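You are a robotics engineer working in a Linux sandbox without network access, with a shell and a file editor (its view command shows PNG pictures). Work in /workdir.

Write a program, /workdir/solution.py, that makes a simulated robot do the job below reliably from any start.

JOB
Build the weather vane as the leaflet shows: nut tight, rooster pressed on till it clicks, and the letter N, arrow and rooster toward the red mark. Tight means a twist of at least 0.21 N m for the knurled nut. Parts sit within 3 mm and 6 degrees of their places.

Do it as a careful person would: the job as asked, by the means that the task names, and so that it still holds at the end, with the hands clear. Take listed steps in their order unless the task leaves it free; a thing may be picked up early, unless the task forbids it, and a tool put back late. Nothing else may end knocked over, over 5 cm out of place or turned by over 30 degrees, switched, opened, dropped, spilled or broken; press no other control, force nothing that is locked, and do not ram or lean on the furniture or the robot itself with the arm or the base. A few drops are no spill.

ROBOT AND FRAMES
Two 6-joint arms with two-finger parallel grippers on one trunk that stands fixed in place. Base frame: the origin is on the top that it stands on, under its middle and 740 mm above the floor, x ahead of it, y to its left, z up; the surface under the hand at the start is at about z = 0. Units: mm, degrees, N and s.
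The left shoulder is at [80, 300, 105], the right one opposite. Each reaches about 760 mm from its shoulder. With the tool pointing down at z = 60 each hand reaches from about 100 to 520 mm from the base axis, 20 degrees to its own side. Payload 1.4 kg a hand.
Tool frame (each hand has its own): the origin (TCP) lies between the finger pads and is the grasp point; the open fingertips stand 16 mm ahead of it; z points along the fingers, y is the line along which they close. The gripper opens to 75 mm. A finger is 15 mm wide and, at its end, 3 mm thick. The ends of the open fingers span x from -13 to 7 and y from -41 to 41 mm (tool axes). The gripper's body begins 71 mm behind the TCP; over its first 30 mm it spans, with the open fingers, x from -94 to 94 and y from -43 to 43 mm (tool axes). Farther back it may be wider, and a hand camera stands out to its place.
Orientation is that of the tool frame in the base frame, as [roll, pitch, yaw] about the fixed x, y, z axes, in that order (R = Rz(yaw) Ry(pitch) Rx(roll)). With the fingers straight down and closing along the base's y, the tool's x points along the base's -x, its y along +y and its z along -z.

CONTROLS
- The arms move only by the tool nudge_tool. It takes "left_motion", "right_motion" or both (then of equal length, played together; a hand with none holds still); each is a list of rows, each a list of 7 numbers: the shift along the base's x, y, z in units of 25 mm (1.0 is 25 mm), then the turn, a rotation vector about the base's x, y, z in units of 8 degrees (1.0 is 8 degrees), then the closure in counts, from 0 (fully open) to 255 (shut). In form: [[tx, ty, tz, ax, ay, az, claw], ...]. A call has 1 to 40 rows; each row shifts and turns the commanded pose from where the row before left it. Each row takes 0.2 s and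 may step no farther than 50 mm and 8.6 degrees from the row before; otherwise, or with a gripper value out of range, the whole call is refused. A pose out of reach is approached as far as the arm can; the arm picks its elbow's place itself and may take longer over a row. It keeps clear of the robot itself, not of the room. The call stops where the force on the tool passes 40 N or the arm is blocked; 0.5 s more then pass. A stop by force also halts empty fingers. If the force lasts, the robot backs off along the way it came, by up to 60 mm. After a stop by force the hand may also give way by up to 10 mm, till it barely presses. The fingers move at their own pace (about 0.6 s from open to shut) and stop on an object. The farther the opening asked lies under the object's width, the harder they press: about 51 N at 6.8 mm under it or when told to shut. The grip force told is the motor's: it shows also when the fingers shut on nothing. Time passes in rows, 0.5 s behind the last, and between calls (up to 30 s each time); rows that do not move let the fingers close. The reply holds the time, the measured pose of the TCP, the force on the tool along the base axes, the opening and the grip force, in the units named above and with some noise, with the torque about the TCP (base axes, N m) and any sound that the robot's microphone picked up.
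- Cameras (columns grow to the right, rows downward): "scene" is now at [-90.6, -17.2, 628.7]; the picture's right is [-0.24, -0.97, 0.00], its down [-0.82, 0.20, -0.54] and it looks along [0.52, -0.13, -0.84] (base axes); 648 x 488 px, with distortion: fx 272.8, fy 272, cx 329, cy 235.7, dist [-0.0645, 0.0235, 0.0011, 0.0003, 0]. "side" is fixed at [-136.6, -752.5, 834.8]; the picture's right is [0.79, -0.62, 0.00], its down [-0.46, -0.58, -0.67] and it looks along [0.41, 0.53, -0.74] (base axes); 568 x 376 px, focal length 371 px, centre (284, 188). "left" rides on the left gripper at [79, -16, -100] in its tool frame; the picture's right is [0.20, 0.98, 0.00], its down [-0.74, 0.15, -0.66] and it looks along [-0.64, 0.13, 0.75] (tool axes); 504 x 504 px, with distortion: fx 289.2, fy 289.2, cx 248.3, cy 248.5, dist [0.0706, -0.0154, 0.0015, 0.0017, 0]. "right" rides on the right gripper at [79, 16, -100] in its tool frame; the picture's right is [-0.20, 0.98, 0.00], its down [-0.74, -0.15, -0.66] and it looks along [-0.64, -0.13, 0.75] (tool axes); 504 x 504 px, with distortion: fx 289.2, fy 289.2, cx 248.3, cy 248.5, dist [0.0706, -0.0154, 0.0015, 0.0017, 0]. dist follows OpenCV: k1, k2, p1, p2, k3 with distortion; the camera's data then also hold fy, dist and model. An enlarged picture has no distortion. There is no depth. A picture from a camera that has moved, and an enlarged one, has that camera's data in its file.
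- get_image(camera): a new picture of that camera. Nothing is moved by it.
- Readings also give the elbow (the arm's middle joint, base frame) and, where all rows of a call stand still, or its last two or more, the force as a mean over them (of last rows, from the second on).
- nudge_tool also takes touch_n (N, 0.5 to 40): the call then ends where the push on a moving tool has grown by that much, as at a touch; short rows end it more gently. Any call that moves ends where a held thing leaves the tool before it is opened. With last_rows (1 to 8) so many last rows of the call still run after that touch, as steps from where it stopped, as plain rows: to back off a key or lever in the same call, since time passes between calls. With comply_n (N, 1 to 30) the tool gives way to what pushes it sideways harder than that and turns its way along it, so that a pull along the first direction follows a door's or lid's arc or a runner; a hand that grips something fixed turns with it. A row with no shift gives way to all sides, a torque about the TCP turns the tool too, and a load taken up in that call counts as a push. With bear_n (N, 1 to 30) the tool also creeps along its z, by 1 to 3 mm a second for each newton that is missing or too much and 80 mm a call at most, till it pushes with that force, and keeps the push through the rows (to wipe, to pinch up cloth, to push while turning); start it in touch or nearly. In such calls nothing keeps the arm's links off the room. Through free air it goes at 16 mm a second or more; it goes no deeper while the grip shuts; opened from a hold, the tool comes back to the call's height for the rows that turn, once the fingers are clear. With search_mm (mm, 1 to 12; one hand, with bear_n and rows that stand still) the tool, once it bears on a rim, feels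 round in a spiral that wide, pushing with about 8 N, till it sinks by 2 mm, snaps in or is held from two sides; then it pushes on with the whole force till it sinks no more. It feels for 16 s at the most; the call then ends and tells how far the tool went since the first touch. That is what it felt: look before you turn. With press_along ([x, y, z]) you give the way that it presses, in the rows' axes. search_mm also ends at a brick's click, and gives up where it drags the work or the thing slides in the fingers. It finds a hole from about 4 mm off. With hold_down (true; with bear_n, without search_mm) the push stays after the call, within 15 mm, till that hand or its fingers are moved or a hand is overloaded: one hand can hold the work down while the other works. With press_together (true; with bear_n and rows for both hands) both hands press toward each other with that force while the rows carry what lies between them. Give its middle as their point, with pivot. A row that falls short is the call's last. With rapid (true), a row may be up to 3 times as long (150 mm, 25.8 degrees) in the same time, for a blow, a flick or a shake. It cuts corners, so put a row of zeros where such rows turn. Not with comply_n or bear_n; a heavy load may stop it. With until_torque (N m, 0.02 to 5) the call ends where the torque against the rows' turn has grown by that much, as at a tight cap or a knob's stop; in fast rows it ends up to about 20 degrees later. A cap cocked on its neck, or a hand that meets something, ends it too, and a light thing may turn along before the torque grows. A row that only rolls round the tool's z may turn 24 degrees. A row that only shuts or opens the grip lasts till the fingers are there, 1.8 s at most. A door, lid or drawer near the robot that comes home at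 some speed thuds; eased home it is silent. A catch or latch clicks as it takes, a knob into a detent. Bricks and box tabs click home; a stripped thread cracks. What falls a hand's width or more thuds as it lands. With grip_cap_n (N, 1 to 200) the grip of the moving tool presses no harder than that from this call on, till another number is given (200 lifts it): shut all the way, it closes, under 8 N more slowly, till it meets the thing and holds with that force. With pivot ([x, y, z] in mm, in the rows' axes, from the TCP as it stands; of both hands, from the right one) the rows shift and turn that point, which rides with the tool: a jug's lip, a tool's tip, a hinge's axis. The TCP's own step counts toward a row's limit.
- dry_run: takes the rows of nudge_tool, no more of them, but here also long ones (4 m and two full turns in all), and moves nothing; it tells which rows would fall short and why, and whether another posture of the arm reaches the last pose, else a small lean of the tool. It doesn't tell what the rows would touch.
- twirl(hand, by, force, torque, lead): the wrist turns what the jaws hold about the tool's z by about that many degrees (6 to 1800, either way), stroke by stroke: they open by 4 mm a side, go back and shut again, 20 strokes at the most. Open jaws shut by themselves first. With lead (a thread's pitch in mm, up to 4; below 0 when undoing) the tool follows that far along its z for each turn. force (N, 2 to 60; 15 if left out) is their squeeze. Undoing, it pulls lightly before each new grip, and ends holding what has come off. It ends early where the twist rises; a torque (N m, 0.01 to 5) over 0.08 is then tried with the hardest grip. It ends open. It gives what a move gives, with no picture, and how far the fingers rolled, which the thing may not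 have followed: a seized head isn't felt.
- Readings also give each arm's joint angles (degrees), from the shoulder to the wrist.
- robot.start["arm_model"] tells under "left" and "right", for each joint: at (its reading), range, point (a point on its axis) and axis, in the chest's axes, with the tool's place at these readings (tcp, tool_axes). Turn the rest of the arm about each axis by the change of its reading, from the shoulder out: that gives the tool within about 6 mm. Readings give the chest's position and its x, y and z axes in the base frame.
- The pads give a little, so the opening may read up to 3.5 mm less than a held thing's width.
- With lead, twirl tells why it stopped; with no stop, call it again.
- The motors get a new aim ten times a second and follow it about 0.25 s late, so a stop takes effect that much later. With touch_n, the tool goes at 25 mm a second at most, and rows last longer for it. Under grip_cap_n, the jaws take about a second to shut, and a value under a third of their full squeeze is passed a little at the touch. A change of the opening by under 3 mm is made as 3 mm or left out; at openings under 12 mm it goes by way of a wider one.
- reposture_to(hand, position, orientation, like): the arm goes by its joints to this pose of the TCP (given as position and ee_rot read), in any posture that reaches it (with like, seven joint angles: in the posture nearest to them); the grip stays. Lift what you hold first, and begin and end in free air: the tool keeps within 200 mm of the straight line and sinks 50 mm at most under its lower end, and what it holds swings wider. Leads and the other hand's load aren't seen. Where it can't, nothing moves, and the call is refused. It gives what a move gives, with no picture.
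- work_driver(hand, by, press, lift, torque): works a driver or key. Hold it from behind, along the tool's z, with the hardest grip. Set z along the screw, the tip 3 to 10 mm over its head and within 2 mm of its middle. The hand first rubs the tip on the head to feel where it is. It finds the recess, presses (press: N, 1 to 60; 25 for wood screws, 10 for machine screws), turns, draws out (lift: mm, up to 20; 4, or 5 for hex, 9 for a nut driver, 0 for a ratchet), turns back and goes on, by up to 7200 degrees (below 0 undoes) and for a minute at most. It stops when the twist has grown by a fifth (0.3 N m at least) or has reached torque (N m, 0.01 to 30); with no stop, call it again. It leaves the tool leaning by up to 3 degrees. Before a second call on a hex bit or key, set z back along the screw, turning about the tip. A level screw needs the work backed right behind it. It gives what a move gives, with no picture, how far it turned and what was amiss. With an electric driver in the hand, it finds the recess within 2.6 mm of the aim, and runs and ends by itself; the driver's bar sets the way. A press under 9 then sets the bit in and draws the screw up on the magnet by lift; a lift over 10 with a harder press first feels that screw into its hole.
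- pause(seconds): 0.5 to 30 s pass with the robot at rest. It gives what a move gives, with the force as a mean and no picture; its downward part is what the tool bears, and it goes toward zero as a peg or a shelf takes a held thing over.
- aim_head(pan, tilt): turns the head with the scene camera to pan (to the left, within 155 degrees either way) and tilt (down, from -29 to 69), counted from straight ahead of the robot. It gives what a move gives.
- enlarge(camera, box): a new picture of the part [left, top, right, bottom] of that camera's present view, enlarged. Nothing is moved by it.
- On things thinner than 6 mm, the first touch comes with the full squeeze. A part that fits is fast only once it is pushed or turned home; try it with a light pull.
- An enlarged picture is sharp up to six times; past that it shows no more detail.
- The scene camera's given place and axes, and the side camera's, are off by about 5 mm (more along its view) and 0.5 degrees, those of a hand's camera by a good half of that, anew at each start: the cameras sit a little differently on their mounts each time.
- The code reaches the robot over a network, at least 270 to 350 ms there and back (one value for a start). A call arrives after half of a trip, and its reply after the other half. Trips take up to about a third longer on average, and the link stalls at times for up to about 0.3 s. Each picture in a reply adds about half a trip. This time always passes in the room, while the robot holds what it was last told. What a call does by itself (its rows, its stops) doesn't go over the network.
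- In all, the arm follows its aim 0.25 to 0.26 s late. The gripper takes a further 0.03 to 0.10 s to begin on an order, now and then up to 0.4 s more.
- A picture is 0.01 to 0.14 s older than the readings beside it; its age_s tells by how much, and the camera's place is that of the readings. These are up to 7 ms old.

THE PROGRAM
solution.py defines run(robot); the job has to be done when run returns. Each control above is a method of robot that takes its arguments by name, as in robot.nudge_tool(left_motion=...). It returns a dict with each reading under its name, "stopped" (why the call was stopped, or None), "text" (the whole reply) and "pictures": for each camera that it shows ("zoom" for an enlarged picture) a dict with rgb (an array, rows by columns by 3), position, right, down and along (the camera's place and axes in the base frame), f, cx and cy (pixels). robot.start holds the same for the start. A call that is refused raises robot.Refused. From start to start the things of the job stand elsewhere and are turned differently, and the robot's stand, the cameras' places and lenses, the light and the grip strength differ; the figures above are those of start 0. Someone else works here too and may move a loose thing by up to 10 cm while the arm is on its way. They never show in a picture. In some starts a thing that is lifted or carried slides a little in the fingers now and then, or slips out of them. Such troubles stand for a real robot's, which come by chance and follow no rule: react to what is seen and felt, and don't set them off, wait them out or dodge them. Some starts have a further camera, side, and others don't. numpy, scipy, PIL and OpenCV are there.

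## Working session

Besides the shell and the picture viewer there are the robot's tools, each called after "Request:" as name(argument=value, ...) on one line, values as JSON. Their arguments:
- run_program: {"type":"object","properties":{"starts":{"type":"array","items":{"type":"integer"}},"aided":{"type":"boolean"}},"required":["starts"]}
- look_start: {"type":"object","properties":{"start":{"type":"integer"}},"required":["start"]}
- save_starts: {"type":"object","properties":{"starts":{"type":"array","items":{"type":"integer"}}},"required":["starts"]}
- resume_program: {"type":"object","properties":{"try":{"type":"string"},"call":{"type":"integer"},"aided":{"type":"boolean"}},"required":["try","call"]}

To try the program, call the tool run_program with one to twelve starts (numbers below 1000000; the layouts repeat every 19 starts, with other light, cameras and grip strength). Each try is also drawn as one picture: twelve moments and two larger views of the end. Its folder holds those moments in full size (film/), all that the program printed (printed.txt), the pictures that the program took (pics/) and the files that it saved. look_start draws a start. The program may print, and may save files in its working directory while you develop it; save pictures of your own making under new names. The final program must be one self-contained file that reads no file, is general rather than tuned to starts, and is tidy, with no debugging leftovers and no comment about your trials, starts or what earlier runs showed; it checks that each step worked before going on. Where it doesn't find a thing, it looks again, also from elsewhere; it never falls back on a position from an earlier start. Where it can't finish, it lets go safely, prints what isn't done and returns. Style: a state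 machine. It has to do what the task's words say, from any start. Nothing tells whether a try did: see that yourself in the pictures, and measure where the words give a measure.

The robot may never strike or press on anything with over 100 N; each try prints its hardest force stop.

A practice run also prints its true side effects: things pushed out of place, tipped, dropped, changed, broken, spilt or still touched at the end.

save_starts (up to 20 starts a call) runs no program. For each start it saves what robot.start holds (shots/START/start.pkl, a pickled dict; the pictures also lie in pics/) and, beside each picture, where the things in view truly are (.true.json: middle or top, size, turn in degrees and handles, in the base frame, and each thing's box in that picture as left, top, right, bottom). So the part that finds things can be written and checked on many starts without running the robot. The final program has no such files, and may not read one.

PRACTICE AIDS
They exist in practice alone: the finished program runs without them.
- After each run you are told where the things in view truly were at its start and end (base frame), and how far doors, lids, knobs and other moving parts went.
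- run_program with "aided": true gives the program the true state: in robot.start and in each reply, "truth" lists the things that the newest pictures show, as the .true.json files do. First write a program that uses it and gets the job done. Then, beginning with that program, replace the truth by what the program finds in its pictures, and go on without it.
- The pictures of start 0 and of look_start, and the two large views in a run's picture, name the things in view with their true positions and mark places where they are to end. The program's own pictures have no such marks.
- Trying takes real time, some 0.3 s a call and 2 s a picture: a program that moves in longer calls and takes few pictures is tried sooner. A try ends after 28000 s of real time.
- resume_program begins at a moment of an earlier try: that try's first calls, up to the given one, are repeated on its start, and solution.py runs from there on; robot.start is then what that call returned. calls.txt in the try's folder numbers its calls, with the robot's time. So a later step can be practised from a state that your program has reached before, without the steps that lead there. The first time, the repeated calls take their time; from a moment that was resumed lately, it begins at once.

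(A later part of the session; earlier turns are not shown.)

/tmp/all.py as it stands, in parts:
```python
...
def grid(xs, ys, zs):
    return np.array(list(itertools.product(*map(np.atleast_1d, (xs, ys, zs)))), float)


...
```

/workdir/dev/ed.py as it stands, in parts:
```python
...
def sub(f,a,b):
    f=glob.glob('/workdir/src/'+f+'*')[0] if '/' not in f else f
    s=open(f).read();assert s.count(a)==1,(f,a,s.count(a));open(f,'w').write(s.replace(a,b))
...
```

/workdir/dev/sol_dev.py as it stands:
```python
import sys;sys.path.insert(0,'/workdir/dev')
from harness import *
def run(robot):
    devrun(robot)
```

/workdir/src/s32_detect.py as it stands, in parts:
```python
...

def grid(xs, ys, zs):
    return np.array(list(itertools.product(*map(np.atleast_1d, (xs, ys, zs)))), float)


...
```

```bash
cd /workdir && cat src/s58*.py src/s60*.py
```

```text
# ---------------------------------------------------------------- looking at things and finding them

IN_SLOT = (0.6, 0.6, 0.5, 1.5, 1.5, 2)
OBSTACLES = ("can", "leaflet", "stand")
FOLDED, RAISED = (-25, 92, 70, 0, 0), (20, 45, 70, 0, 0)


def park(rig, arm, swing=40, posture=FOLDED):
    """Takes the arm up high at its own side."""
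    options = np.array([(-SIDE[arm.hand] * (swing + more), *posture) for more in (0, 15, -15, 30, -30)], float)
    joints = options[np.argmax(np.minimum(rig.space(arm).clearance(options), 38))]
    if np.abs(arm.true_joints() - joints).max() > 8:
        rig.travel(arm, forward(arm.hand, joints), None if arm.load else 75)


def look(rig, camera, doubts, around=None, margin=8, least=0.55):
    """One enlarged picture of some things, each with its doubt; returns those that were seen."""
    view = rig.picture(camera, np.vstack([thing.points() for thing in doubts]) if around is None else around, margin)
    return [thing for thing, doubt in doubts.items() if rig.observe(camera, view, thing, doubt, least)]


def facing(camera, point, yaw, tilt, distance):
    """The tool pose at which the hand's camera has a point in good view."""
    where = tool_pose((0, 0, 0), yaw, tilt)
    return shift(*point - carry(where @ camera.seat(), unit((0, -0.3, 1)) * distance)) @ where


def bearing_of(vector):
    return np.arctan2(vector[1], vector[0]) / DEG


def go_to_see(rig, arm, points, options, costs, postures=()):
    """Takes a free hand's camera to the cheapest of the options (yaw, tilt, distance) that shows the points, if any does."""
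    camera = rig.cameras[arm.hand]
    poses = np.array([facing(camera, points.mean(0), *option) for option in options])
    joints = backward(arm.hand, poses)
    space, faces = rig.space(arm, 75, postures), rig.faces(arm)
    best, least = None, np.inf
    for k in np.argsort(costs, kind="stable"):
        if costs[k] < least and joint_room(arm.hand, joints[k]) > 7 and space.clearance(joints[k])[0] > 30:
            eye = inverse(poses[k] @ camera.seat())
            cost = costs[k] + 4 * hidden(carry(eye, points), carry(eye, faces), 25).mean()
            if cost < least:
                best, least = poses[k], cost
    if best is not None:
        rig.travel(arm, best, 75)
        return camera


def views_of(rig, arm, points, *wishes):
    """Takes a hand's camera to views near the wished ones (yaw from straight out, tilt, distance), one after the other."""
    changes = grid((0, -20, 20, -45, 45), (0, -12, 12, -25, 25, 40), (0, 50, 110, 180))
    for wish in wishes:
        options = changes + wish + (bearing_of(points.mean(0) - SHOULDER[arm.hand]), 0, 0)
        if camera := go_to_see(rig, arm, points, options, norm(changes / (20, 12, 50))):
            yield camera


def all_views(rig):
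    """Cameras on the table: the head's, with the arms at several places so that nothing stays behind them, then the hands'."""
    for swing, posture in ((40, FOLDED), (15, RAISED), (85, FOLDED)):
        for arm in rig.arms.values():
            park(rig, arm, swing, posture)
        for pan in (-15, -60, 35):
            rig.note(rig.robot.aim_head(pan=pan, tilt=58))
            yield rig.cameras["scene"]
    for arm in rig.arms.values():
        for reach, bearing in itertools.product((420, 220), (-80, -40, 0, 40, 80)):
            spot = SHOULDER[arm.hand] * (1, 1, 0) + rz(bearing)[:, 0] * reach
            yield from views_of(rig, arm, spot + circle(60, 20), (0, 15, 330))
        park(rig, arm)


def scan(rig, camera, things):
    """Searches one wide picture for things that stand on the table; each find is checked in an enlarged picture."""
    view, eye = rig.picture(camera), camera.pose()
    maps = colour_maps(view, eye, uncovered(view, eye, rig.faces()))
    for thing in things:
        before, obstacle = thing.anchor, thing.name in OBSTACLES
        more = [np.c_[carry(other.anchor, LOOKS[name][:, :3]), LOOKS[name][:, 3:]]
                for name, other in rig.things.items() if other.parent is thing and name in LOOKS]
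        for score, where in candidates(view, eye, maps * uncovered(view, eye, rig.faces()), PATTERNS[thing.name], more):
            if score < (0.7 if obstacle else 0.55):
                break
            thing.put(None, where, ON_TABLE)
            if obstacle or look(rig, camera, {thing: None}, margin=25, least=0.42 if more and score > 0.75 else 0.5):
                rig.belief.loosen(thing.name, (3, 3, 0.3, 0.1, 0.1, 0.7))
                break
            thing.anchor, thing.lost = before, True


def search(rig, things, first=()):
    """Looks for lost things, with the first cameras and then from ever more places; obstacles may well be absent."""
    for count, camera in enumerate(itertools.chain(first, all_views(rig))):
        scan(rig, camera, [thing for thing in things if thing.lost])
        missing = [thing.name for thing in things if thing.lost and (thing.name not in OBSTACLES or count < 5)]
        if not missing:
            return
    raise Trouble("nowhere to be seen: " + ", ".join(missing))


def redness(view, camera, thing, point):
    pixel = view.project(carry(inverse(camera.pose()) @ thing.pose(), point + circle(5, 0)))
    red, green, _ = np.log(sample(view.rgb, pixel[None])[0].mean(0) + 8)
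    return red - green


def calibrate(rig):
    """Learns the arms' errors by looking at the base from several sides, and makes sure on which side its red mark is."""
    base, north = rig.things["base"], 0
    for arm in rig.arms.values():
        mounted, seen = False, 0
        park(rig, rig.other(arm))
        for camera in views_of(rig, arm, carry(base.pose(), circle(40, 20)),
                               (0, 15, 260), (-55, 15, 230), (0, 45, 220), (55, 15, 230), (0, -10, 230)):
            mounted = mounted or rig.calibrate_camera(arm)
            view = rig.picture(camera, base.points(), 15 if seen else 50)
            if rig.observe(camera, view, base, least=0.5):
                seen += 1
                north += redness(view, camera, base, (55, 0, 14)) - redness(view, camera, base, (-55, 0, 14))
        if seen < 2:
            raise Trouble(f"the {arm.hand} hand's camera did not find the base")
    if north < 0:
        base.pass_to(None, spin(180))


# ---------------------------------------------------------------- picking and placing

SLID = np.array([2.5, 0.5, 2.5, 1.5, 4, 1.5])  # how far a thing may slide between the fingers, in the tool's axes
NUDGED = np.array([4, 4, 0.5, 1, 1, 4])
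ASKEW = np.array([1, 1, 4, 3, 3, 5])
WEIGHTS = {"mast": 2.3}  # N


def hosts(thing):
    """The doubts with which to look at a host and at what bears it; only the arrow can turn freely."""
    return {bearer: np.array([0, 0, 0, 0, 0, 12]) if bearer.name == "arrow" else None
            for bearer in (thing.bearers()[-2:] if thing else ())}


def reach_for(rig, thing, leg):
    """Brings the open fingers round a part, looking on the way, since it may have been moved."""
    arm, tool, camera = leg.arm, leg.hold.tool, rig.cameras[leg.arm.hand]
    thing.pass_to(thing.parent, spin(leg.side))
    planned, lowest = thing.pose(), thing.bearers()[0]
    beside = [other for other in rig.things.values() if thing.parent and other.parent is thing.parent and other is not thing]

    def look_again():
        if thing not in look(rig, camera, {**hosts(thing.parent), **dict.fromkeys(beside), thing: NUDGED}, thing.points(), 20):
            lowest.lost = lowest.name != "base"
            raise Trouble(f"the {thing.name} is not where it was")
        if norm(thing.pose()[:3, 3] - planned[:3, 3]) > 15:
            raise Trouble(f"the {thing.name} has moved")

    rig.travel(arm, planned @ tool @ STANDOFF, leg.hold.opening, stop_short=True)
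    if not rig.in_view(camera, thing):
        for _ in views_of(rig, arm, thing.points(), (0, 25, 220)):
            look_again()
        rig.travel(arm, thing.pose() @ tool @ STANDOFF, leg.hold.opening)
    for stages in ((50, 24), (0,)):
        look_again()
        rig.glide(arm, *[thing.pose() @ tool @ shift(z=-back) for back in stages], mm=12)
    rig.settle(arm, thing.pose() @ tool, 1.4)


def take(rig, thing, leg):
    """Shuts the fingers, which centre and square the part, and lifts it free."""
    arm, hold = leg.arm, leg.hold
    rig.grip(arm, 0, grip_cap_n=200)
    if abs(arm.gap - hold.width + 1.2) > 3.3:
        rig.grip(arm, hold.opening)
        raise Trouble(f"the fingers missed the {thing.name}")
    parent, anchor = thing.parent, thing.relative()
    if parent:
        rig.unsettle(parent)
    thing.pass_to(arm)
    arm.load, arm.grasp = thing, arm.gap
    squared = 0 if thing.shape.sphere else 1
    rig.belief.loosen(thing.name, (0.7, 3, 0.7, 1 + 2 * squared, 1.5, 1 + 2 * squared), thing.anchor[:3, :3].T)
    rig.belief.learn(lambda: thing.relative() @ hold.tool, np.eye(4), np.diag([0, 2, 0, 2 * squared, 0, 2 * squared]))
    if not draw_up(rig, arm, thing.entry + 16, WEIGHTS.get(thing.name, 0.5)):
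        arm.load = None
        thing.put(parent, anchor, ON_TABLE / 4, thing.entry)
        rig.grip(arm, hold.opening)
        raise Trouble(f"the {thing.name} is stuck")


def draw_up(rig, arm, height, weight):
    """Lifts the held part straight up; the joints' aims lead for its weight, since a sagging wrist wedges it in its slot."""
    start, point = arm.read, arm.load.relative()[:3, 3]
    joints = backward(arm.hand, np.array([shift(z=rise) @ start for rise in np.r_[0, np.arange(0, height, 3), height]]))
    for pull in (weight, weight + 2.5):
        way = [forward(arm.hand, q - give(arm.hand, q, point) * pull) for q in joints]
        rig.play(arm, way[:2] + eased(way[1:], 8, 3))
        if norm(arm.read[:3, 3] - start[:3, 3] - height * UP) < 7.5 + 2 * (pull - weight):
            return True
        rig.play(arm, eased([way[-1], way[0], start], 8, 3))
    return False


def look_at_load(rig, arm):
    """Finds how the part lies in the fingers, where it may have slid."""
    return any(look(rig, rig.cameras[arm.hand], {arm.load: SLID * wide}, margin=12 * wide) for wide in (1, 3))


def goal_of(leg, rise, aside=(0, 0)):
    """The tool's pose when the held part is this far above its seat."""
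    return leg.berth.pose() @ spin(leg.turn) @ shift(*aside, rise) @ inverse(leg.arm.load.relative())


def offset(leg):
    """How far the held part is beside its berth, and how far above."""
    at = (inverse(leg.berth.pose()) @ leg.arm.load.pose())[:3, 3]
    return norm(at[:2]), at[2]


def watch(rig, leg):
    """Sends the other hand to where its camera sees the berth across this hand's line of sight; returns the cameras."""
    arm, berth = leg.arm, leg.berth
    points = carry(berth.pose(), circle(12, berth.mouth()) + np.arange(-2, 6)[:, None] * UP * 3)
    along = bearing_of(points.mean(0) - rig.cameras[arm.hand].pose()[:3, 3])
    options = grid(range(-180, 180, 15), (20, 32, 44, 55, 65), (170, 220, 280, 350, 430))
    costs = 2.5 * np.cos((options[:, 0] - along) * DEG) ** 2 + np.abs(options[:, 1] - 48) / 40 + options[:, 2] / 200
    low = goal_of(leg, berth.shortfall(leg.hold))
    camera = go_to_see(rig, rig.other(arm), points, options, costs, backward(arm.hand, np.array([low, low @ STANDOFF])))
    return [camera or head_on(rig, points.mean(0)), rig.cameras[arm.hand]]


def head_on(rig, point):
    rig.note(rig.robot.aim_head(pan=float(bearing_of(point - rig.cameras["scene"].pose()[:3, 3])), tilt=45))
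    return rig.cameras["scene"]


def inspect(rig, leg, cameras):
    """Looks at the held part together with what it goes on."""
    thing, host = leg.arm.load, leg.berth.host
    around = carry(thing.pose(), np.vstack([circle(15, -35), circle(15, 40)]))
    seen = []
    for wide in (1, 3):
        for camera in cameras if wide == 1 else cameras + [head_on(rig, around.mean(0))]:
            seen += look(rig, camera, {**hosts(host), thing: SLID * wide}, around, 20 * wide)
        if thing in seen and host in seen:
            return
    raise Trouble(f"the {host.name if thing in seen else thing.name} is not to be seen")


def near_side(leg):
    """An offset toward the wrist: the chamfer on that side steers the soft arm, whereas the one beyond would lock it."""
    wrist = links(leg.arm.hand, leg.arm.true_joints())[2][0]
    return 2.0 * unit(carry(inverse(leg.berth.pose() @ spin(leg.turn)), wrist) - leg.berth.entry * UP)[:2]


def line_up(rig, leg, cameras, rise, aside):
    """Brings the held part down to this height over its seat, step by step, until it is seen to be in line."""
    arm = leg.arm
    for _ in range(6):
        inspect(rig, leg, cameras)
        off = difference(goal_of(leg, rise, aside), arm.pose())
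        at = (inverse(leg.berth.pose() @ spin(leg.turn)) @ arm.load.pose())[:3, 3]
        if norm(at[:2] - aside) < 1.2 and abs(at[2] - rise) < 2.5 and norm(off[3:]) < 1.5:
            break
        rig.settle(arm, goal_of(leg, rise + 3 * (norm(at[:2] - aside) > 3), aside), tries=3)


def lower(rig, leg, aside=np.zeros(2)):
    """Takes the part down as far as the hand can go, or until it touches; the offset ends once it is in."""
    rises = np.linspace(offset(leg)[1], leg.berth.shortfall(leg.hold) - 2, 9)[1:]
    shares = np.clip((rises - leg.berth.entry + 12) / 6, 0, 1)
    rig.push(leg.arm, *[goal_of(leg, rise, aside * share) for rise, share in zip(rises, shares)], mm=5, touch_n=15)
    if leg.berth.host:
        rig.unsettle(leg.berth.host)


def lift_clear(rig, arm, berth, above=HOVER):
    """Lifts the held part straight up if it is in or on the berth."""
    at = (inverse(berth.pose()) @ arm.load.pose())[:3, 3]
    if norm(at[:2]) < 25 and at[2] < berth.entry + above - 2:
        rig.glide(arm, *[shift(z=rise) @ arm.pose() for rise in np.linspace(0, berth.entry + above - at[2], 5)], mm=8)


def let_go(rig, leg):
    arm, thing = leg.arm, leg.arm.load
    rig.relax(arm)
    arm.load = None
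    leg.berth.receive(thing, leg.turn)
    rig.grip(arm, leg.hold.width + 12)
    rig.glide(arm, arm.pose() @ shift(z=-35), mm=10)


def confirm(rig, thing, cameras):
    """Whether a part is seen where it has been put: by these cameras, or else from other places."""
    def others():
        yield head_on(rig, thing.pose()[:3, 3])
        for arm in rig.arms.values():
            park(rig, rig.other(arm))
            yield from views_of(rig, arm, thing.points(), (-40, 35, 200), (40, 35, 200))

    doubts = {**hosts(thing.parent), thing: ASKEW if thing.parent else NUDGED}
    return any(thing in look(rig, camera, doubts, thing.points(), 20, 0.6) for camera in itertools.chain(cameras, others()))
```

```bash
cd /workdir && cat src/s65*.py src/s70*.py
```

```text
# ---------------------------------------------------------------- tightening the nut

NUT_SEAT, NUT_PITCH = 135.7, 1.25
NUT_HOLDS = holds("nut", heights(9), [0], range(14, 54, 4), [12], 30.7, 14, 30)
TIGHT = 0.38  # N m beyond the arm's friction


def plan_strokes(rig):
    """The arm, the hold and the ends of the longest arc through which a hand can turn the nut."""
    mast, turns = rig.things["mast"], np.arange(0, 360, 5)
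    solids = rig.solids(mast, rig.things["nut"], rig.things["small ball"])
    best, most = None, 0
    for arm, hold in itertools.product(rig.arms.values(), NUT_HOLDS):
        low, high = (about(mast.pose() @ shift(z=z), turns, hold.tool) for z in (NUT_SEAT, NUT_SEAT + 8))
        clear = Space(arm.hand, round(hold.opening), solids).clearance(backward(arm.hand, low))
        good = (np.minimum(arm.room(low), arm.room(high)) > 5) & (clear > 8)
        length = -5
        for k in range(2 * len(turns)):
            length = length + 5 if good[k % len(turns)] else -5
            if length >= 40 and (worth := min(length, 130) - 40 * hold.cost) > most:
                spare = max(length - 110, 0) / 2
                best, most = (arm, hold, 5 * k - spare, 5 * k - length + spare), worth
    if best is None:
        raise Trouble("no hand can turn the nut")
    return best


class Wrench:
    """A hand that turns the nut clockwise, stroke by stroke, from the first angle to the last."""

    def __init__(self, rig):
        self.rig, self.nut, self.mast = rig, rig.things["nut"], rig.things["mast"]
        self.arm, self.hold, self.first, self.last = plan_strokes(rig)
        self.friction = [0.05]

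    def height(self):
        return self.nut.relative()[2, 3]

    def arc(self, *angles):
        return about(self.mast.pose() @ shift(z=self.height()), np.linspace(angles[0], angles[-1], 16), self.hold.tool)

    def angle(self):
        middle = (self.first + self.last) / 2
        return middle + wrap(heading(inverse(self.mast.pose()) @ self.arm.pose() @ inverse(self.hold.tool)) - middle)

    def look(self):
        self.rig.unsettle(self.mast)
        self.nut.put(self.mast, shift(z=self.height()), (0.4, 0.4, 1.5, 1, 1, 1), MAST_TIP - NUT_SEAT)
        doubts = {self.mast: None, self.rig.things["small ball"]: None, self.nut: ASKEW}
        return self.nut in look(self.rig, self.rig.cameras[self.arm.hand], doubts, self.nut.points(), 30)

    def come(self):
        middle = (self.first + self.last) / 2
        park(self.rig, self.rig.other(self.arm))
        self.rig.travel(self.arm, self.arc(middle)[0] @ shift(z=-35), self.hold.opening)
        if not self.look():
            raise Trouble("the nut is not to be seen on the mast")
        self.rig.glide(self.arm, self.arc(middle)[0], mm=10)

    def open_at(self, angle):
        self.rig.grip(self.arm, self.hold.opening)
        self.rig.glide(self.arm, *self.arc(self.angle(), angle), mm=30, degrees=8)

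    def shut(self, force):
        self.rig.grip(self.arm, 0, grip_cap_n=force)
        if abs(self.arm.gap - self.hold.width + 1) > 4:
            self.rig.grip(self.arm, self.hold.opening)
            raise Trouble("the fingers missed the nut")

    def stroke(self, sink):
        """One light stroke that bears down a little; tells whether the nut resisted."""
        self.shut(30)
        poses = [shift(z=-sink * min(k / 5, 1)) @ where for k, where in enumerate(self.arc(self.first, self.last))]
        stopped = self.rig.push(self.arm, *poses, degrees=7, until_torque=0.15)["stopped"]
        self.nut.anchor = shift(z=NUT_PITCH * (self.angle() - self.first) / 360) @ self.nut.anchor
        if not stopped:
            self.friction.append(self.arm.torque[2])
        return bool(stopped)

    def pull(self):
        """Turns on in small steps with the hardest grip; returns the greatest twist that the nut took."""
        self.rig.settle(self.arm, self.arc(self.first)[0], 1)
        self.shut(200)
        friction, most = max(np.median(self.friction), 0), 0
        for angle in np.arange(self.first - 3, self.last, -3):
            self.rig.play(self.arm, [self.arm.reading_for(self.arc(angle)[0])] * 3)
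            most = max(most, self.arm.torque[2] - friction)
            if most > TIGHT or self.arm.torque[2] - friction < most - 0.12:
                break
        self.rig.relax(self.arm)
        return most

    def leave(self):
        self.open_at((self.first + self.last) / 2)
        self.rig.glide(self.arm, self.arm.pose() @ shift(z=-35), mm=10)


def tighten(rig):
    wrench, pulls = Wrench(rig), []
    wrench.come()
    resisted, turned = False, 0
    while turned < 12 * 360:
        wrench.open_at(wrench.first)
        if resisted or turned % 500 < wrench.first - wrench.last:
            wrench.look()
        if resisted and wrench.height() < NUT_SEAT + 1.8:
            pulls.append(wrench.pull())
            if pulls[-1] > TIGHT or len(pulls) > 2 and max(pulls) > 0.27:
                return wrench.leave()
        else:
            resisted = wrench.stroke(2.5 if wrench.height() > PARTS["nut"].seat[2, 3] - 1 else 0.8)
        turned += wrench.first - wrench.last
    wrench.leave()
    raise Trouble("the nut does not come tight")


# ---------------------------------------------------------------- pressing the rooster on and turning the arrow

def press(rig, arm):
    """Presses the held part straight down, ever harder, until it clicks; the joints' aims lead so that it stays upright."""
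    start, snaps, force = backward(arm.hand, arm.aim), rig.snaps, 0
    lead = give(arm.hand, start, arm.load.relative()[:3, 3])
    try:
        while rig.snaps == snaps and force < 30 and joint_room(arm.hand, start + lead * force) > -3:
            rig.play(arm, [forward(arm.hand, start + lead * (force + more)) for more in (0.75, 1.5, 1.5, 1.5)])
            force += 1.5
    finally:
        rig.relax(arm)
    return rig.snaps > snaps


@functools.lru_cache
def prods(way):
    """Tool poses, in the arrow's frame, at which the shut fingertips touch one of its fins to turn it this way (1 or -1)."""
    solids = SHAPES["arrow"].solids + [solid.at(PARTS["rooster"].seat) for solid in SHAPES["rooster"].solids]
    balls, found = hand_balls("right", 0), []
    for x, slant, tilt in grid((-88, 102), range(-90, 91, 30), (25, 35, 45, 57, 70)):
        tool = tool_pose((x, 0, 21), 90 * way * np.sign(x) + slant, tilt) @ shift(z=-14)
        tools = about(np.eye(4), -way * np.arange(0, 12, 0.2), tool)
        centres = place_balls(tools[:, :3, 3], tools[:, :3, :3], balls)[..., :3]
        apart = np.min([solid.distance(centres) for solid in solids], 0) - balls[:, 3]
        touch = np.argmax(apart.min(1) > 0)
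        if touch and apart[touch, balls[:, 2] < -40].min() > 6:
            found.append(tools[touch])
    return np.array(found)


def plan_swing(rig, angle):
    """The arm and the tool poses of the push that turns the arrow farthest toward this angle."""
    arrow, way = rig.things["arrow"], np.sign(angle)
    turning = [thing for thing in rig.things.values() if arrow in thing.bearers()]
    angles = np.r_[-12 * way, -6 * way, np.linspace(0, angle, int(abs(angle) / 6) + 2)]
    where, still = arrow.pose(), rig.solids(*turning)
    rooms = [still + [solid.at(where @ spin(turn) @ inverse(where)) for thing in turning for solid in thing.solids()]
             for turn in angles[2:]]
    poses = about(where, angles, prods(way)[:, None])
    best, most = (None, None), 0
    for arm in rig.arms.values():
        slack = np.minimum.accumulate(arm.room(poses), 1)[:, 2:]
        bounds = np.where(slack > 4, np.abs(angles[2:]) + np.minimum(slack, 20), 0)
        for k in np.argsort(-bounds.max(1)):
            if bounds[k].max() <= most:
                break
            joints, clear = backward(arm.hand, poses[k]), np.inf
            for n in np.flatnonzero(bounds[k]):
                clear = min(clear, Space(arm.hand, 0, still).clearance(joints[n + 2])[0],
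                            3 * Space(arm.hand, 0, rooms[n]).clearance(joints[n])[0])
                if clear < 12:
                    break
                if n and (worth := bounds[k, n] - max(30 - clear, 0)) > most:
                    best, most = (arm, poses[k, :n + 3]), worth
    return best


def arrow_heading(rig):
    return heading(inverse(rig.things["base"].pose()) @ rig.things["arrow"].pose())


def swing(rig, wanted, slack):
    """Turns the arrow on its pin until its heading on the base is the wanted one."""
    arrow = rig.things["arrow"]
    for _ in range(10):
        off = wrap(wanted - arrow_heading(rig))
        if abs(off) < slack:
            return
        arm, poses = plan_swing(rig, off)
        if arm is None:
            arm, poses = plan_swing(rig, off - 360 * np.sign(off))
        if arm is None:
            raise Trouble("no hand reaches the arrow")
        park(rig, rig.other(arm))
        tools = inverse(arrow.pose()) @ poses
        rig.travel(arm, poses[0], 0)
        look(rig, rig.cameras[arm.hand], hosts(arrow), arrow.points())
        before = arrow.pose()
        rig.settle(arm, before @ tools[1], 1)
        rig.push(arm, *before @ tools[2:], mm=6, degrees=3.5)
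        turned = heading(inverse(before) @ arm.pose() @ inverse(tools[2]))
        arrow.put(arrow.parent, arrow.relative() @ spin(turned), (0.5, 0.5, 0.3, 1, 1, 4), arrow.entry)
        rig.unsettle(arrow.parent)
        rig.glide(arm, about(arrow.pose(), [-10 * np.sign(turned)], inverse(arrow.pose()) @ arm.pose())[0], mm=10)
        if not confirm(rig, arrow, [rig.cameras[arm.hand]]):
            raise Trouble("the arrow is not to be seen on the mast")
    raise Trouble("the arrow does not stay at its heading")


# ---------------------------------------------------------------- the job

DITHER = np.array([(0, 0), (0, 0), (1.5, 0), (-1.5, 0), (0, 1.5), (0, -1.5)])
MOST_SETBACKS = 10  # for one step of the leaflet


class Job:
    """The state machine: each state does one step, checks it, and returns the next state."""

    def __init__(self, robot):
        self.rig, self.todo, self.setbacks = Rig(robot), list(PARTS.values()), 0
        self.home = self.wake  # where to go on after a setback
        self.leg = self.origin = self.cameras = self.tries = None
        for name, slot in SLOTS.items():
            self.rig.things[name].put(self.rig.things["holder"], slot, IN_SLOT, PARTS[name].entry)

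    def run(self, state):
        while state:
            try:
                state = state()
            except (Trouble, self.rig.robot.Refused) as trouble:
                print(f"{state.__name__}: {trouble}")
                self.setbacks += 1
                state = None if state == self.give_up else self.recover if self.setbacks <= MOST_SETBACKS else self.give_up

    @property
    def part(self):
        return self.todo[0]

    @property
    def thing(self):
        return self.rig.things[self.part.name]

    def goal(self, turns=None):
        part = self.part
        if turns is None:
            turns = {turn: abs(wrap(turn)) / 180 for turn in ANY_TURN} if part.name == "arrow" else dict.fromkeys(part.same, 0)
        return Berth(self.rig.things[part.host], part.seat, part.entry, turns, True)

    def wake(self):
        self.home = self.survey
        for arm in self.rig.arms.values():
            at = arm.pose()[:3, 3]
            self.rig.glide(arm, tool_pose(at + 20 * UP), tool_pose((at[0] - 20, at[1], 270), 0, 35))
        return self.survey

    def survey(self):
        search(self.rig, [self.rig.things[name] for name in PATTERNS])
        calibrate(self.rig)
        self.home = self.choose
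        return self.choose

    def choose(self):
        """Plans how the next part gets to its place."""
        if not self.thing.known():
            return self.find
        if self.part.name == "rooster":
            return self.offer_arrow
        self.leg = plan_leg(self.rig, self.part, self.goal())
        return self.pick

    def find(self):
        search(self.rig, [self.thing.bearers()[0]], [self.rig.cameras[self.leg.arm.hand]])
        return self.choose

    def offer_arrow(self):
        """Turns the arrow to where a hand can best bring the rooster to it."""
        turns = {turn: (turn != 0) * 0.5 + abs(wrap(turn)) / 200 for turn in ANY_TURN}
        leg = plan_leg(self.rig, self.part, self.goal(turns), turning=[self.rig.things["arrow"]])
        if leg.berth.final and leg.turn:
            swing(self.rig, arrow_heading(self.rig) + leg.turn, 4)
        self.leg = plan_leg(self.rig, self.part, self.goal()) if leg.berth.final else leg
        return self.pick

    def pick(self):
        park(self.rig, self.rig.other(self.leg.arm))
        reach_for(self.rig, self.thing, self.leg)
        self.origin = Berth(self.thing.parent, self.thing.relative(), self.thing.entry, {0: 0})
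        take(self.rig, self.thing, self.leg)
        return self.carry

    def carry(self):
        """Takes the part over its berth, or to a resting place if it has slid so far that the berth is out of reach."""
        look_at_load(self.rig, self.leg.arm)
        self.leg = plan_placing(self.rig, self.part, self.leg)
        park(self.rig, self.rig.other(self.leg.arm))
        self.rig.travel(self.leg.arm, goal_of(self.leg, self.leg.berth.entry + HOVER))
        self.cameras = watch(self.rig, self.leg) if self.leg.berth.host else [self.rig.cameras[self.leg.arm.hand]]
        return self.insert if self.leg.berth.host else self.set_down

    def set_down(self):
        look_at_load(self.rig, self.leg.arm)
        self.rig.settle(self.leg.arm, goal_of(self.leg, 6), 1)
        lower(self.rig, self.leg)
        return self.release

    def insert(self):
        """Lines the part up and lowers it until it is seen to have gone in."""
        rig, leg, berth = self.rig, self.leg, self.leg.berth
        for aside in near_side(leg) + DITHER:
            line_up(rig, leg, self.cameras, berth.entry + 4, aside)
            lower(rig, leg, aside)
            inspect(rig, leg, self.cameras)
            beside, rise = offset(leg)
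            if beside < 3.5 and rise < berth.deep_enough(leg.hold):
                return self.click if berth.final and self.part.name == "rooster" else self.release
            rig.relax(leg.arm)
            lift_clear(rig, leg.arm, berth, 7)
        raise Trouble(f"the {self.part.name} does not go in")

    def click(self):
        if not press(self.rig, self.leg.arm):
            raise Trouble("the rooster did not click")
        return self.release

    def release(self):
        let_go(self.rig, self.leg)
        return self.check

    def check(self):
        """A part that is not seen where it was put is searched for; one that sits badly is taken up again."""
        thing, berth = self.thing, self.leg.berth
        if not confirm(self.rig, thing, self.cameras):
            thing.forget()
            raise Trouble(f"the {thing.name} is not where it was put")
        if not berth.final:
            return self.choose
        off = inverse(berth.seat) @ thing.relative()
        if norm(off[:2, 3]) > 3 or off[2, 3] > (6 if thing.name == "nut" else 3) or lean(off) > 6:
            raise Trouble(f"the {thing.name} does not sit right")
        self.home = {"nut": self.tighten, "rooster": self.point}.get(thing.name, self.next_step)
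        return self.home

    def tighten(self):
        tighten(self.rig)
        return self.next_step

    def point(self):
        swing(self.rig, 0, 1.8)
        return self.next_step

    def next_step(self):
        self.todo.pop(0)
        self.setbacks, self.home = 0, self.choose if self.todo else self.finish
        return self.home

    def finish(self):
        for arm in self.rig.arms.values():
            park(self.rig, arm)

    def recover(self):
        """Gets the arms out of any push, and goes on with what they still hold."""
        for arm in self.rig.arms.values():
            load, arm.load = arm.load, None
            self.rig.relax(arm)
            if load and arm.holding():
                arm.load = load
                for berth in (self.origin, self.leg.berth):
                    lift_clear(self.rig, arm, berth)
                return self.carry
            if load:
                load.forget()
        return self.home

    def give_up(self):
        print("Not done:", ", ".join(part.name for part in self.todo))
        return self.finish


def run(robot):
    job = Job(robot)
    job.run(job.wake)
```

```bash
cd /workdir && cat dev/sim2.py dev/harness.py dev/mk.sh kl.sh; cat dev/sim.py | head -80; nproc; free -m
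```

```text
from sim import *
def tilt_of(h): return round(np.arctan2(-h.tool[2,0],-h.tool[2,2])/DEG)
def follow(rig,p,n=4):
    th=rig.things[p.name];t=''
    for n in range(n):
        try: pl=plan_leg(rig,p,goal_berth(rig,p),(),[rig.things['arrow']]*(p.name=='rooster'))
        except Trouble: t+='NONE';break
        t+='%s%d/%.1f%s'%(pl.arm.hand[0].upper()+('e' if p.host=='cross' and pl.hold.width>9 else ''),tilt_of(pl.hold),pl.cost-pl.berth.shortfall(pl.hold)/25,'@%d'%pl.turn if p.name in('arrow','rooster') and pl.turn else '')
        for h,a in rig.arms.items(): a.set_read(forward(h,[-SIDE[h]*45,-25,92,70,0,0]));a.load=None;a.gap=75
        if pl.berth.aloft:
            pl.arm.set_read(shift(z=HOVER)@pl.berth.pose()@pl.berth.rest@pl.hold.tool);pl.arm.gap=pl.hold.width;pl.arm.load=th
            th.put(pl.arm,inverse(pl.hold.tool),ON_TABLE/8);t+='~'
        else:
            th.put(pl.berth.host,pl.berth.seat@spin(pl.turn)@pl.berth.rest,ON_TABLE,pl.berth.entry)
            if pl.berth.final: break
            t+='>' if lean(pl.berth.rest)<5 else '_'
    for h,a in rig.arms.items(): a.set_read(forward(h,[-SIDE[h]*45,-25,92,70,0,0]));a.load=None;a.gap=75
    return t
if __name__=='__main__':
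    import sys
    for s in map(int,sys.argv[1:]) if sys.argv[1:] else range(19):
        rig=offline(s);o=[];t0=time.time()
        for p in PARTS.values():
            o.append(p.name[:3]+':'+follow(rig,p));rig.things[p.name].put(rig.things[p.host],p.seat,ON_TABLE)
        print(s,' '.join(o),'%.1fs'%(time.time()-t0),flush=True)
"""Logging, overlays and checkpoints for practice runs."""
from sim import *
import lib,sys,os,re
class Proxy:
    def __init__(s,robot,n=0): s.r=robot;s.n=n;s.start=robot.start;s.Refused=robot.Refused;s.last=None;s.verbose=False;s.truth={}
    def __getattr__(s,name):
        def call(**kw):
            r=getattr(s.r,name)(**kw);s.n+=1
            for t in r.get('truth') or []: s.truth[TN.get(t['name'],t['name'])]=t
            if name=='nudge_tool':
                s.last=r;h='left' if 'left_motion' in kw else 'right';rows=np.array(kw[h+'_motion']);opt={k:v for k,v in kw.items() if 'motion' not in k}
                extra=r['text'].split('\n')
                extra=' | '.join(l for l in extra if not l.startswith(('left_','right_','t:','chest','head')) and 'joints allow' not in l)
                LOG('#%d t%.1f %s n%d d%s c%d %s -> p%s F%s M%s gap%.1f/%.0f %s'%(s.n,r['t'],h[0],len(rows),np.round(rows[:,:6].sum(0)*[25,25,25,8,8,8],1),rows[-1,6],opt or '',r[h+'_position'],r.get(h+'_mean force') or r[h+'_contact_force'],r[h+'_torque'],r[h+'_finger_gap'],r[h+'_finger_force'],extra))
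            return r
        return call
def LOG(*a):
    with open('log.txt','a') as f: print(re.sub(' +',' ',' '.join(map(str,a))),file=f)
def overlay(view,shape,where,faces,col,im,k=1):
    e=Edges(view,shape,where,faces,1500)
    for u in e.pixels:
        u=(u+0.5)*k-0.5;cv2.circle(im,(int(u[0]*16),int(u[1]*16)),7,col,-1,cv2.LINE_AA,4)
_M=lib.Match.__init__
CUR={'robot':None}
def _match(self,view,shape,expected,covariance,faces,*a,**k):
    t0=time.process_time();_M(self,view,shape,expected,covariance,faces,*a,**k)
    if CUR['robot'] is None: return
    name=next((n for n,s in SHAPES.items() if s is shape),'other');n=CUR['robot'].n
    if not hasattr(view,'im'): view.im=(255*(view.rgb[...,::-1]/255.)**0.75).astype(np.uint8)
    overlay(view,shape,self.pose,faces,(0,255,0) if self.found>0.55 else (0,0,255),view.im)
    os.makedirs('ov',exist_ok=True);cv2.imwrite('ov/%04d.jpg'%n,view.im,[1,90])
    if self.count:
        os.makedirs('m',exist_ok=True)
        if not os.path.exists('m/%04d.png'%n): cv2.imwrite('m/%04d.png'%n,view.rgb[...,::-1])
        near=faces[(faces[...,2].min(1)<expected[2,3]+150)].astype(np.float32)
        pickle.dump(dict(focal=view.focal,centre=view.centre,name=name,expected=expected,covariance=covariance,faces=near,pose=self.pose,found=self.found),open('m/%04d_%s.pkl'%(n,name),'wb'))
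    if self.count: LOG('   @%d %-10s found %.2f n%d off%s sd%s cpu%.1f'%(n,name,self.found,self.count,np.round(difference(self.pose,expected),1),np.round(np.sqrt(np.diag(covariance)),1),time.process_time()-t0))
lib.Match.__init__=_match
def begin(robot,n=0):
    p=CUR['robot']=Proxy(robot,n);return p
def checkpoint(rig,tag,**more):
    r=rig.robot;rig.robot=None
    pickle.dump((rig,r.n,more),open('ck_%s.pkl'%tag.replace(' ','_'),'wb'));rig.robot=r;LOG('== checkpoint',tag,'call',r.n);print('ck',tag,r.n,end='; ')
def restore(robot,path):
    rig,n,more=pickle.load(open(path,'rb'));rig.robot=begin(robot,n)
    for t in rig.things.values():
        t.shape=SHAPES[t.name]
        if not hasattr(t,'entry'): t.entry=PART[t.name].entry if t.parent else 0
    for a in rig.arms.values():
        if not hasattr(a,'aim'): a.aim=a.read
    return rig,more
def which_start():
    return int(os.path.basename(os.getcwd()).split('start')[1].split('_')[0])

def load_match(f):
    d=pickle.load(open(f,'rb'));rgb=cv2.imread(f[:f.rindex('/')+5]+'.png')[...,::-1]
    d['view']=View(dict(right=(1,0,0),down=(0,1,0),along=(0,0,1),position=(0,0,0),f=d['focal'][0],fy=d['focal'][1],cx=d['centre'][0]+.5,cy=d['centre'][1]+.5,rgb=rgb));d['file']=f
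    return d


STATES='wake survey choose find offer_arrow pick carry set_down insert click release check tighten point finish recover give_up inspect_all hand_over'.split()
def _wrap(name):
    f=getattr(lib.Job,name)
    @functools.wraps(f)
    def g(self):
        r=self.rig.robot;part=self.todo[0].name if self.todo else '-'
        LOG('== %s %s call %d t%.0f real%.0f'%(name,part,r.n,r.last['t'] if r.last else 0,time.time()-T0))
        if name in('choose','tighten','point','recover','insert','finish'):
            self.rig.robot=None;pickle.dump((self,name,r.n),open('ck_%04d_%s_%s.pkl'%(r.n,name,part.replace(' ','')),'wb'));self.rig.robot=r
        if name in('pick','insert'):
            l=self.leg;LOG('PLAN',part,l.arm.hand,'tilt',l.hold.tilt,'w',l.hold.width,'cost %.1f'%l.cost,'side',l.side,'turn',l.turn,'->',l.berth.host and l.berth.host.name,l.berth.final)
        try: nxt=f(self)
        except Exception as e:
            LOG('!! TROUBLE',name,part,'call',r.n,repr(e));raise
        if name=='check': LOG('SEAT',part,difference(self.rig.things[part].relative(),self.leg.berth.seat))
        return nxt
    setattr(lib.Job,name,g)
T0=time.time()
lib.MOST_SETBACKS=1
for _n in STATES:
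    if hasattr(lib.Job,_n): _wrap(_n)
def _log_fn(name,after):
    f=getattr(lib,name)
    def g(*a,**k):
        v=f(*a,**k);after(v,*a,**k);return v
    setattr(lib,name,g)
_log_fn('inspect',lambda v,rig,leg,c:LOG('OFF',leg.arm.load.name,difference(inverse(leg.berth.pose()@spin(leg.turn))@leg.arm.load.pose(),np.eye(4)),'grip',difference(leg.arm.load.relative()@leg.hold.tool,np.eye(4))))
_log_fn('look_at_load',lambda v,rig,arm:LOG('LOAD',v,rig.belief[arm.load.name]))
_log_fn('plan_strokes',lambda v,rig:LOG('PLAN strokes',v[0].hand,v[1].tilt,v[2:]))
_log_fn('arrow_heading',lambda v,rig:LOG('HEADING %.1f'%v))
def _wl(name):
    f=getattr(lib.Wrench,name)
    def g(s,*a):
        v=f(s,*a);LOG('NUT',name,v,s.nut.relative()[:3,3],'Mz %.2f'%s.arm.torque[2]);return v
    setattr(lib.Wrench,name,g)
_wl('look');_wl('pull')
def devrun(robot,ck=None):
    if ck:
        job,name,n=pickle.load(open(ck,'rb'));job.rig.robot=begin(robot,n)
        for t in job.rig.things.values(): t.shape=SHAPES[t.name]
        job.todo=[PARTS[p.name] for p in job.todo]
    else: job,name=lib.Job(begin(robot)),'wake'
    try: job.run(getattr(job,name))
    except Exception:
        import traceback;print(traceback.format_exc()[-1500:]);LOG(traceback.format_exc())
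    print('calls',job.rig.robot.n,'real %d'%(time.time()-T0))
#!/bin/bash
# mk.sh [checkpoint path] : writes the dev stub
if [ -z "$1" ]; then cp /workdir/dev/sol_dev.py /workdir/solution.py; else
cat > /workdir/solution.py <<EOT
import sys;sys.path.insert(0,'/workdir/dev')
from harness import *
def run(robot):
    devrun(robot,'$(realpath $1)')
EOT
fi
#!/bin/bash
# usage: kl.sh RUN [from-call [to-call]] : log lines; without a range only the key lines
L=/workdir/runs/$1/log.txt
if [ -z "$2" ]; then grep -E '^(==|!!|PLAN|SEAT|NUT|HEADING)' $L | grep -vE '^== (release|check|carry|choose|insert)' | cut -c1-150
else awk -v a=$2 -v b=${3:-99999} '{ if ($1 ~ /^[#@][0-9]+$/) n=substr($1,2)+0; if (n>=a && n<=b) print }' $L | cut -c1-${4:-210}; fi
"""Offline stand-in: a rig with true things and parked arms."""
from devrob import *
import time
PART=PARTS
BASES={0:(340,-102,-85),1:(332,-150,-85),2:(392,2,-95),3:(416,-146,-40),4:(392,-298,-90),5:(348,-250,-90),6:(388,-194,-90),7:(380,202,-90),8:(396,-102,-90),9:(396,-98,-90),10:(388,-102,-90),11:(332,-142,-90),12:(396,50,-90),13:(384,-90,-90),14:(396,-10,-90),15:(396,2,-90),16:(384,2,-90),17:(380,-102,-90),18:(388,-190,-90)}
def true_pose(n,t):
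    F=pose(rz(t['yaw']),[*t['centre'][:2],t['foot_top_z'][0]])
    return F@{'mast':shift(z=32),'rooster':shift(8.5,0,12),'arrow':shift(-6.7),'can':shift(x=70),'leaflet':shift(y=-90),**{k:shift(z=13) for k in 'SNWE'}}.get(n,np.eye(4))
def add(rig,n,F,parent=None,spread=ON_TABLE):
    t=rig.things[n];t.put(parent,F,spread,0 if parent is None else PART[n].entry);return t
def from_truth(rig,s):
    T=truth0(s)
    for n,t in T.items():
        if n not in SLOTS: add(rig,n,true_pose(n,t))
    for n in SLOTS: add(rig,n,SLOTS[n],rig.things['holder'],(.5,.5,.4,1.2,1.2,1.5))
    b=BASES[s%19];add(rig,'base',pose(rz(b[2]),(b[0],b[1],0)))
class R0: pass
def offline(s):
    r=R0();r.start=pickle.load(open(f'/workdir/shots/{s}/start.pkl','rb'));rig=Rig(r);from_truth(rig,s)
    for h,a in rig.arms.items(): a.set_read(forward(h,[-SIDE[h]*45,-25,92,70,0,0]))
    return rig
def goal_berth(rig,p):
    turns={t:abs(wrap(t))/200 for t in ANY_TURN} if p.name in('arrow','rooster') else dict.fromkeys(p.same,0)
    return Berth(rig.things[p.host],p.seat,p.entry,turns,True)
if __name__=='__main__':
    import sys
    for s in map(int,sys.argv[1:]) if sys.argv[1:] else range(19):
        rig=offline(s);o=[];t0=time.time()
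        for p in PARTS.values():
            th=rig.things[p.name];t=p.name[:3]+':'
            for n in range(3):
                try: pl=plan_leg(rig,p,goal_berth(rig,p),[rig.things['arrow']]*(p.name=='rooster'))
                except Trouble: t+='NONE';break
                t+='%s%d/%.1f%s'%(pl.arm.hand[0].upper()+('e' if p.host=='cross' and pl.hold.width>9 else ''),pl.hold.tilt,pl.cost-pl.berth.shortfall(pl.hold)/25,'@%d'%pl.turn if p.name in('arrow','rooster') and pl.turn else '')
                th.put(pl.berth.host,pl.berth.seat@spin(pl.turn),ON_TABLE,pl.berth.entry)
                if pl.berth.final: break
                t+='>'
            o.append(t);th.put(rig.things[p.host],p.seat,ON_TABLE)
        print(s,' '.join(o),'%.1fs'%(time.time()-t0),flush=True)
2
               total        used        free      shared  buff/cache   available
Mem:            3984         301        3752          13         109        3683
Swap:              0           0           0
```

```bash
cd /workdir/dev && cat ed.py && python3 - <<'E'
from ed import *
sub('s32','''def grid(xs, ys, zs):
    return np.array(list(itertools.product(*map(np.atleast_1d, (xs, ys, zs)))), float)''','''def grid(*axes):
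    return np.array(list(itertools.product(*map(np.atleast_1d, axes))), float)''')
E
(timeout 500 python3 sim2.py 0 1 2 3 4 5 6 7 8 9 > /tmp/a.txt 2>&1 &) ; timeout 500 python3 sim2.py 10 11 12 13 14 15 16 17 18 > /tmp/b.txt 2>&1; sleep 20; cat /tmp/a.txt /tmp/b.txt
```

```text
import glob
def sub(f,a,b):
    f=glob.glob('/workdir/src/'+f+'*')[0] if '/' not in f else f
    s=open(f).read();assert s.count(a)==1,(f,a,s.count(a));open(f,'w').write(s.replace(a,b))
def cut(f,a,z,b):
    """replace from a up to (not including) z"""
    f=glob.glob('/workdir/src/'+f+'*')[0] if '/' not in f else f
    s=open(f).read();assert s.count(a)==1,(f,a,s.count(a));i=s.index(a);j=s.index(z,i+1) if z else len(s);open(f,'w').write(s[:i]+b+s[j:])
0 mas:R64/0.3 sle:R46/1.5 lar:L46/1.4 cro:R42/0.4 S:L24/1.9 N:R28/0.1>Re36/0.7 W:R32/0.1 E:Re36/1.6 sma:L46/0.6 nut:R34/0.3 arr:L50/0.7@105 roo:R48/0.5@315 18.4s
1 mas:R64/0.4 sle:R46/1.5 lar:R46/1.4 cro:R38/0.4 S:L32/0.5 N:Re56/1.5 W:R32/0.1 E:L32/0.2>R32/0.5 sma:R34/0.2 nut:R-14/0.4>R34/0.1 arr:R38/0.7@315 roo:R48/0.7@300 15.6s
2 mas:R64/0.3 sle:L46/1.5 lar:R38/3.2 cro:R46/0.7 S:Le32/1.0 N:Le44/1.5 W:R44/0.4 E:L32/1.0 sma:R42/0.3 nut:R38/0.2 arr:L42/0.9@330 roo:L48/1.5@240 25.3s
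3 mas:R64/0.2 sle:R38/1.4 lar:R50/1.6 cro:R38/0.4 S:L48/0.6 N:Re36/1.5 W:R32/0.5 E:R24/1.4 sma:R34/0.0 nut:R34/0.1 arr:R38/0.9@270 roo:R48/1.2@255 15.9s
4 mas:R64/0.1 sle:R46/1.5 lar:R46/1.6 cro:R34/0.3 S:Re32/1.0 N:Re32/1.4 W:R24/0.9 E:R24/0.9 sma:R34/0.1 nut:R34/0.1 arr:R38/0.2 roo:R48/1.2@285 12.7s
5 mas:R64/0.3 sle:R38/1.5 lar:R46/1.4 cro:R38/0.4 S:L48/0.8 N:Re32/1.7 W:R32/0.1 E:L28/0.2>R32/0.4 sma:R34/0.0 nut:R34/0.6 arr:L30/0.3>R54/0.3 roo:R48/0.7@285 13.5s
6 mas:R64/0.3 sle:R46/1.5 lar:R46/1.4 cro:R38/0.3 S:Re32/1.1 N:Re48/1.5 W:R32/0.2 E:L28/0.1>R28/0.4 sma:R42/0.8 nut:R34/0.2 arr:R54/0.5 roo:R48/0.7@300 9.7s
7 mas:R72/0.2 sle:L46/1.8 lar:L46/1.9 cro:L38/0.4 S:Le32/1.3 N:Le32/1.8 W:L32/0.2 E:Le24/0.8>L28/0.4 sma:L34/0.0 nut:L34/0.1 arr:L42/0.1 roo:L48/0.9@270 17.5s
8 mas:R64/0.4 sle:R46/1.5 lar:R46/2.0 cro:R38/0.6 S:L36/1.3 N:Re56/1.5 W:R32/0.2 E:Re40/1.0 sma:R-18/0.5>R34/0.0 nut:R34/0.2 arr:R38/0.8@315 roo:R50/0.7@315 15.4s
10 mas:R64/0.4 sle:R46/1.5 lar:R46/1.4 cro:R42/0.5 S:L40/0.9 N:Re56/1.5 W:R32/0.2 E:Re36/0.9 sma:R34/0.0 nut:R38/0.4 arr:R38/1.3@225 roo:R48/0.6@315 15.7s
11 mas:R64/0.3 sle:R46/1.5 lar:L50/1.6 cro:R42/0.4 S:R36/1.4 N:R28/0.1>Re32/0.6 W:R32/0.1 E:Re32/2.4 sma:R34/0.0 nut:R30/1.1 arr:R46/0.2@15 roo:R48/0.5@315 11.1s
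12 mas:L64/0.4 sle:L46/1.5 lar:L46/1.4 cro:L46/0.5 S:Le20/1.7 N:L32/2.8 W:L36/0.7 E:L32/0.5 sma:R42/0.3 nut:R42/0.2 arr:L42/0.3@345 roo:L60/4.1~R78/2.2@120 19.0s
13 mas:R64/0.4 sle:R46/1.5 lar:R46/1.4 cro:R34/1.5 S:Le36/1.0 N:Re56/1.5 W:R32/0.2 E:Re36/0.8 sma:R34/0.2 nut:R34/0.1 arr:L38/0.5>R38/0.9@225 roo:R56/1.5@315 11.7s
14 mas:R64/0.3 sle:L46/1.5 lar:R46/1.4 cro:R46/0.5 S:Le32/1.0 N:L20/0.5>R52/0.8 W:R44/0.5 E:L32/1.3 sma:R38/0.1 nut:R38/0.2 arr:L42/0.3@330 roo:L48/1.7@240 17.9s
15 mas:L64/0.5 sle:L46/1.7 lar:L46/1.4 cro:R46/0.8 S:Le24/1.7 N:Le44/2.5 W:L44/0.9 E:L36/0.7 sma:R42/0.1 nut:L38/0.3 arr:L42/0.3@330 roo:L-10/3.5~R74/0.8@330 20.1s
16 mas:R64/0.3 sle:R46/1.5 lar:L46/1.4 cro:R46/0.8 S:Le32/1.0 N:L4/0.8>Re36/0.4 W:R44/0.4 E:L36/0.9 sma:L38/0.0 nut:R38/0.2 arr:L42/0.7@120 roo:L46/2.7@240 10.4s
17 mas:R64/0.3 sle:L46/1.5 lar:R46/1.4 cro:R42/0.4 S:L4/0.8>L40/0.3 N:R32/0.4>Re32/0.5 W:R32/0.1 E:Re36/1.4 sma:R34/0.0 nut:R34/0.1 arr:L50/1.0@315 roo:R48/0.5@315 15.7s
18 mas:R64/0.1 sle:R46/1.6 lar:R46/1.6 cro:R38/0.4 S:R32/1.9 N:R28/0.1>Re32/0.7 W:R32/0.1 E:L28/0.4>R28/0.4 sma:R34/0.0 nut:R34/0.3 arr:R54/0.7 roo:R48/0.6@300 14.2s
```

```bash
cd /workdir && tail -2 /tmp/a.txt && grep -n "def grid" -A2 src/s32*.py
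```

```text
8 mas:R64/0.4 sle:R46/1.5 lar:R46/2.0 cro:R38/0.6 S:L36/1.3 N:Re56/1.5 W:R32/0.2 E:Re40/1.0 sma:R-18/0.5>R34/0.0 nut:R34/0.2 arr:R38/0.8@315 roo:R50/0.7@315 15.4s
9 mas:R64/0.4 sle:R46/1.5 lar:R46/1.4 cro:R38/0.6 S:L40/0.7 N:Re56/1.4 W:R32/0.2 E:Re40/0.9 sma:R34/0.0 nut:R34/0.1 arr:R42/0.8@225 roo:R48/0.6@315 13.7s
13:def grid(*axes):
14-    return np.array(list(itertools.product(*map(np.atleast_1d, axes))), float)
15-
```

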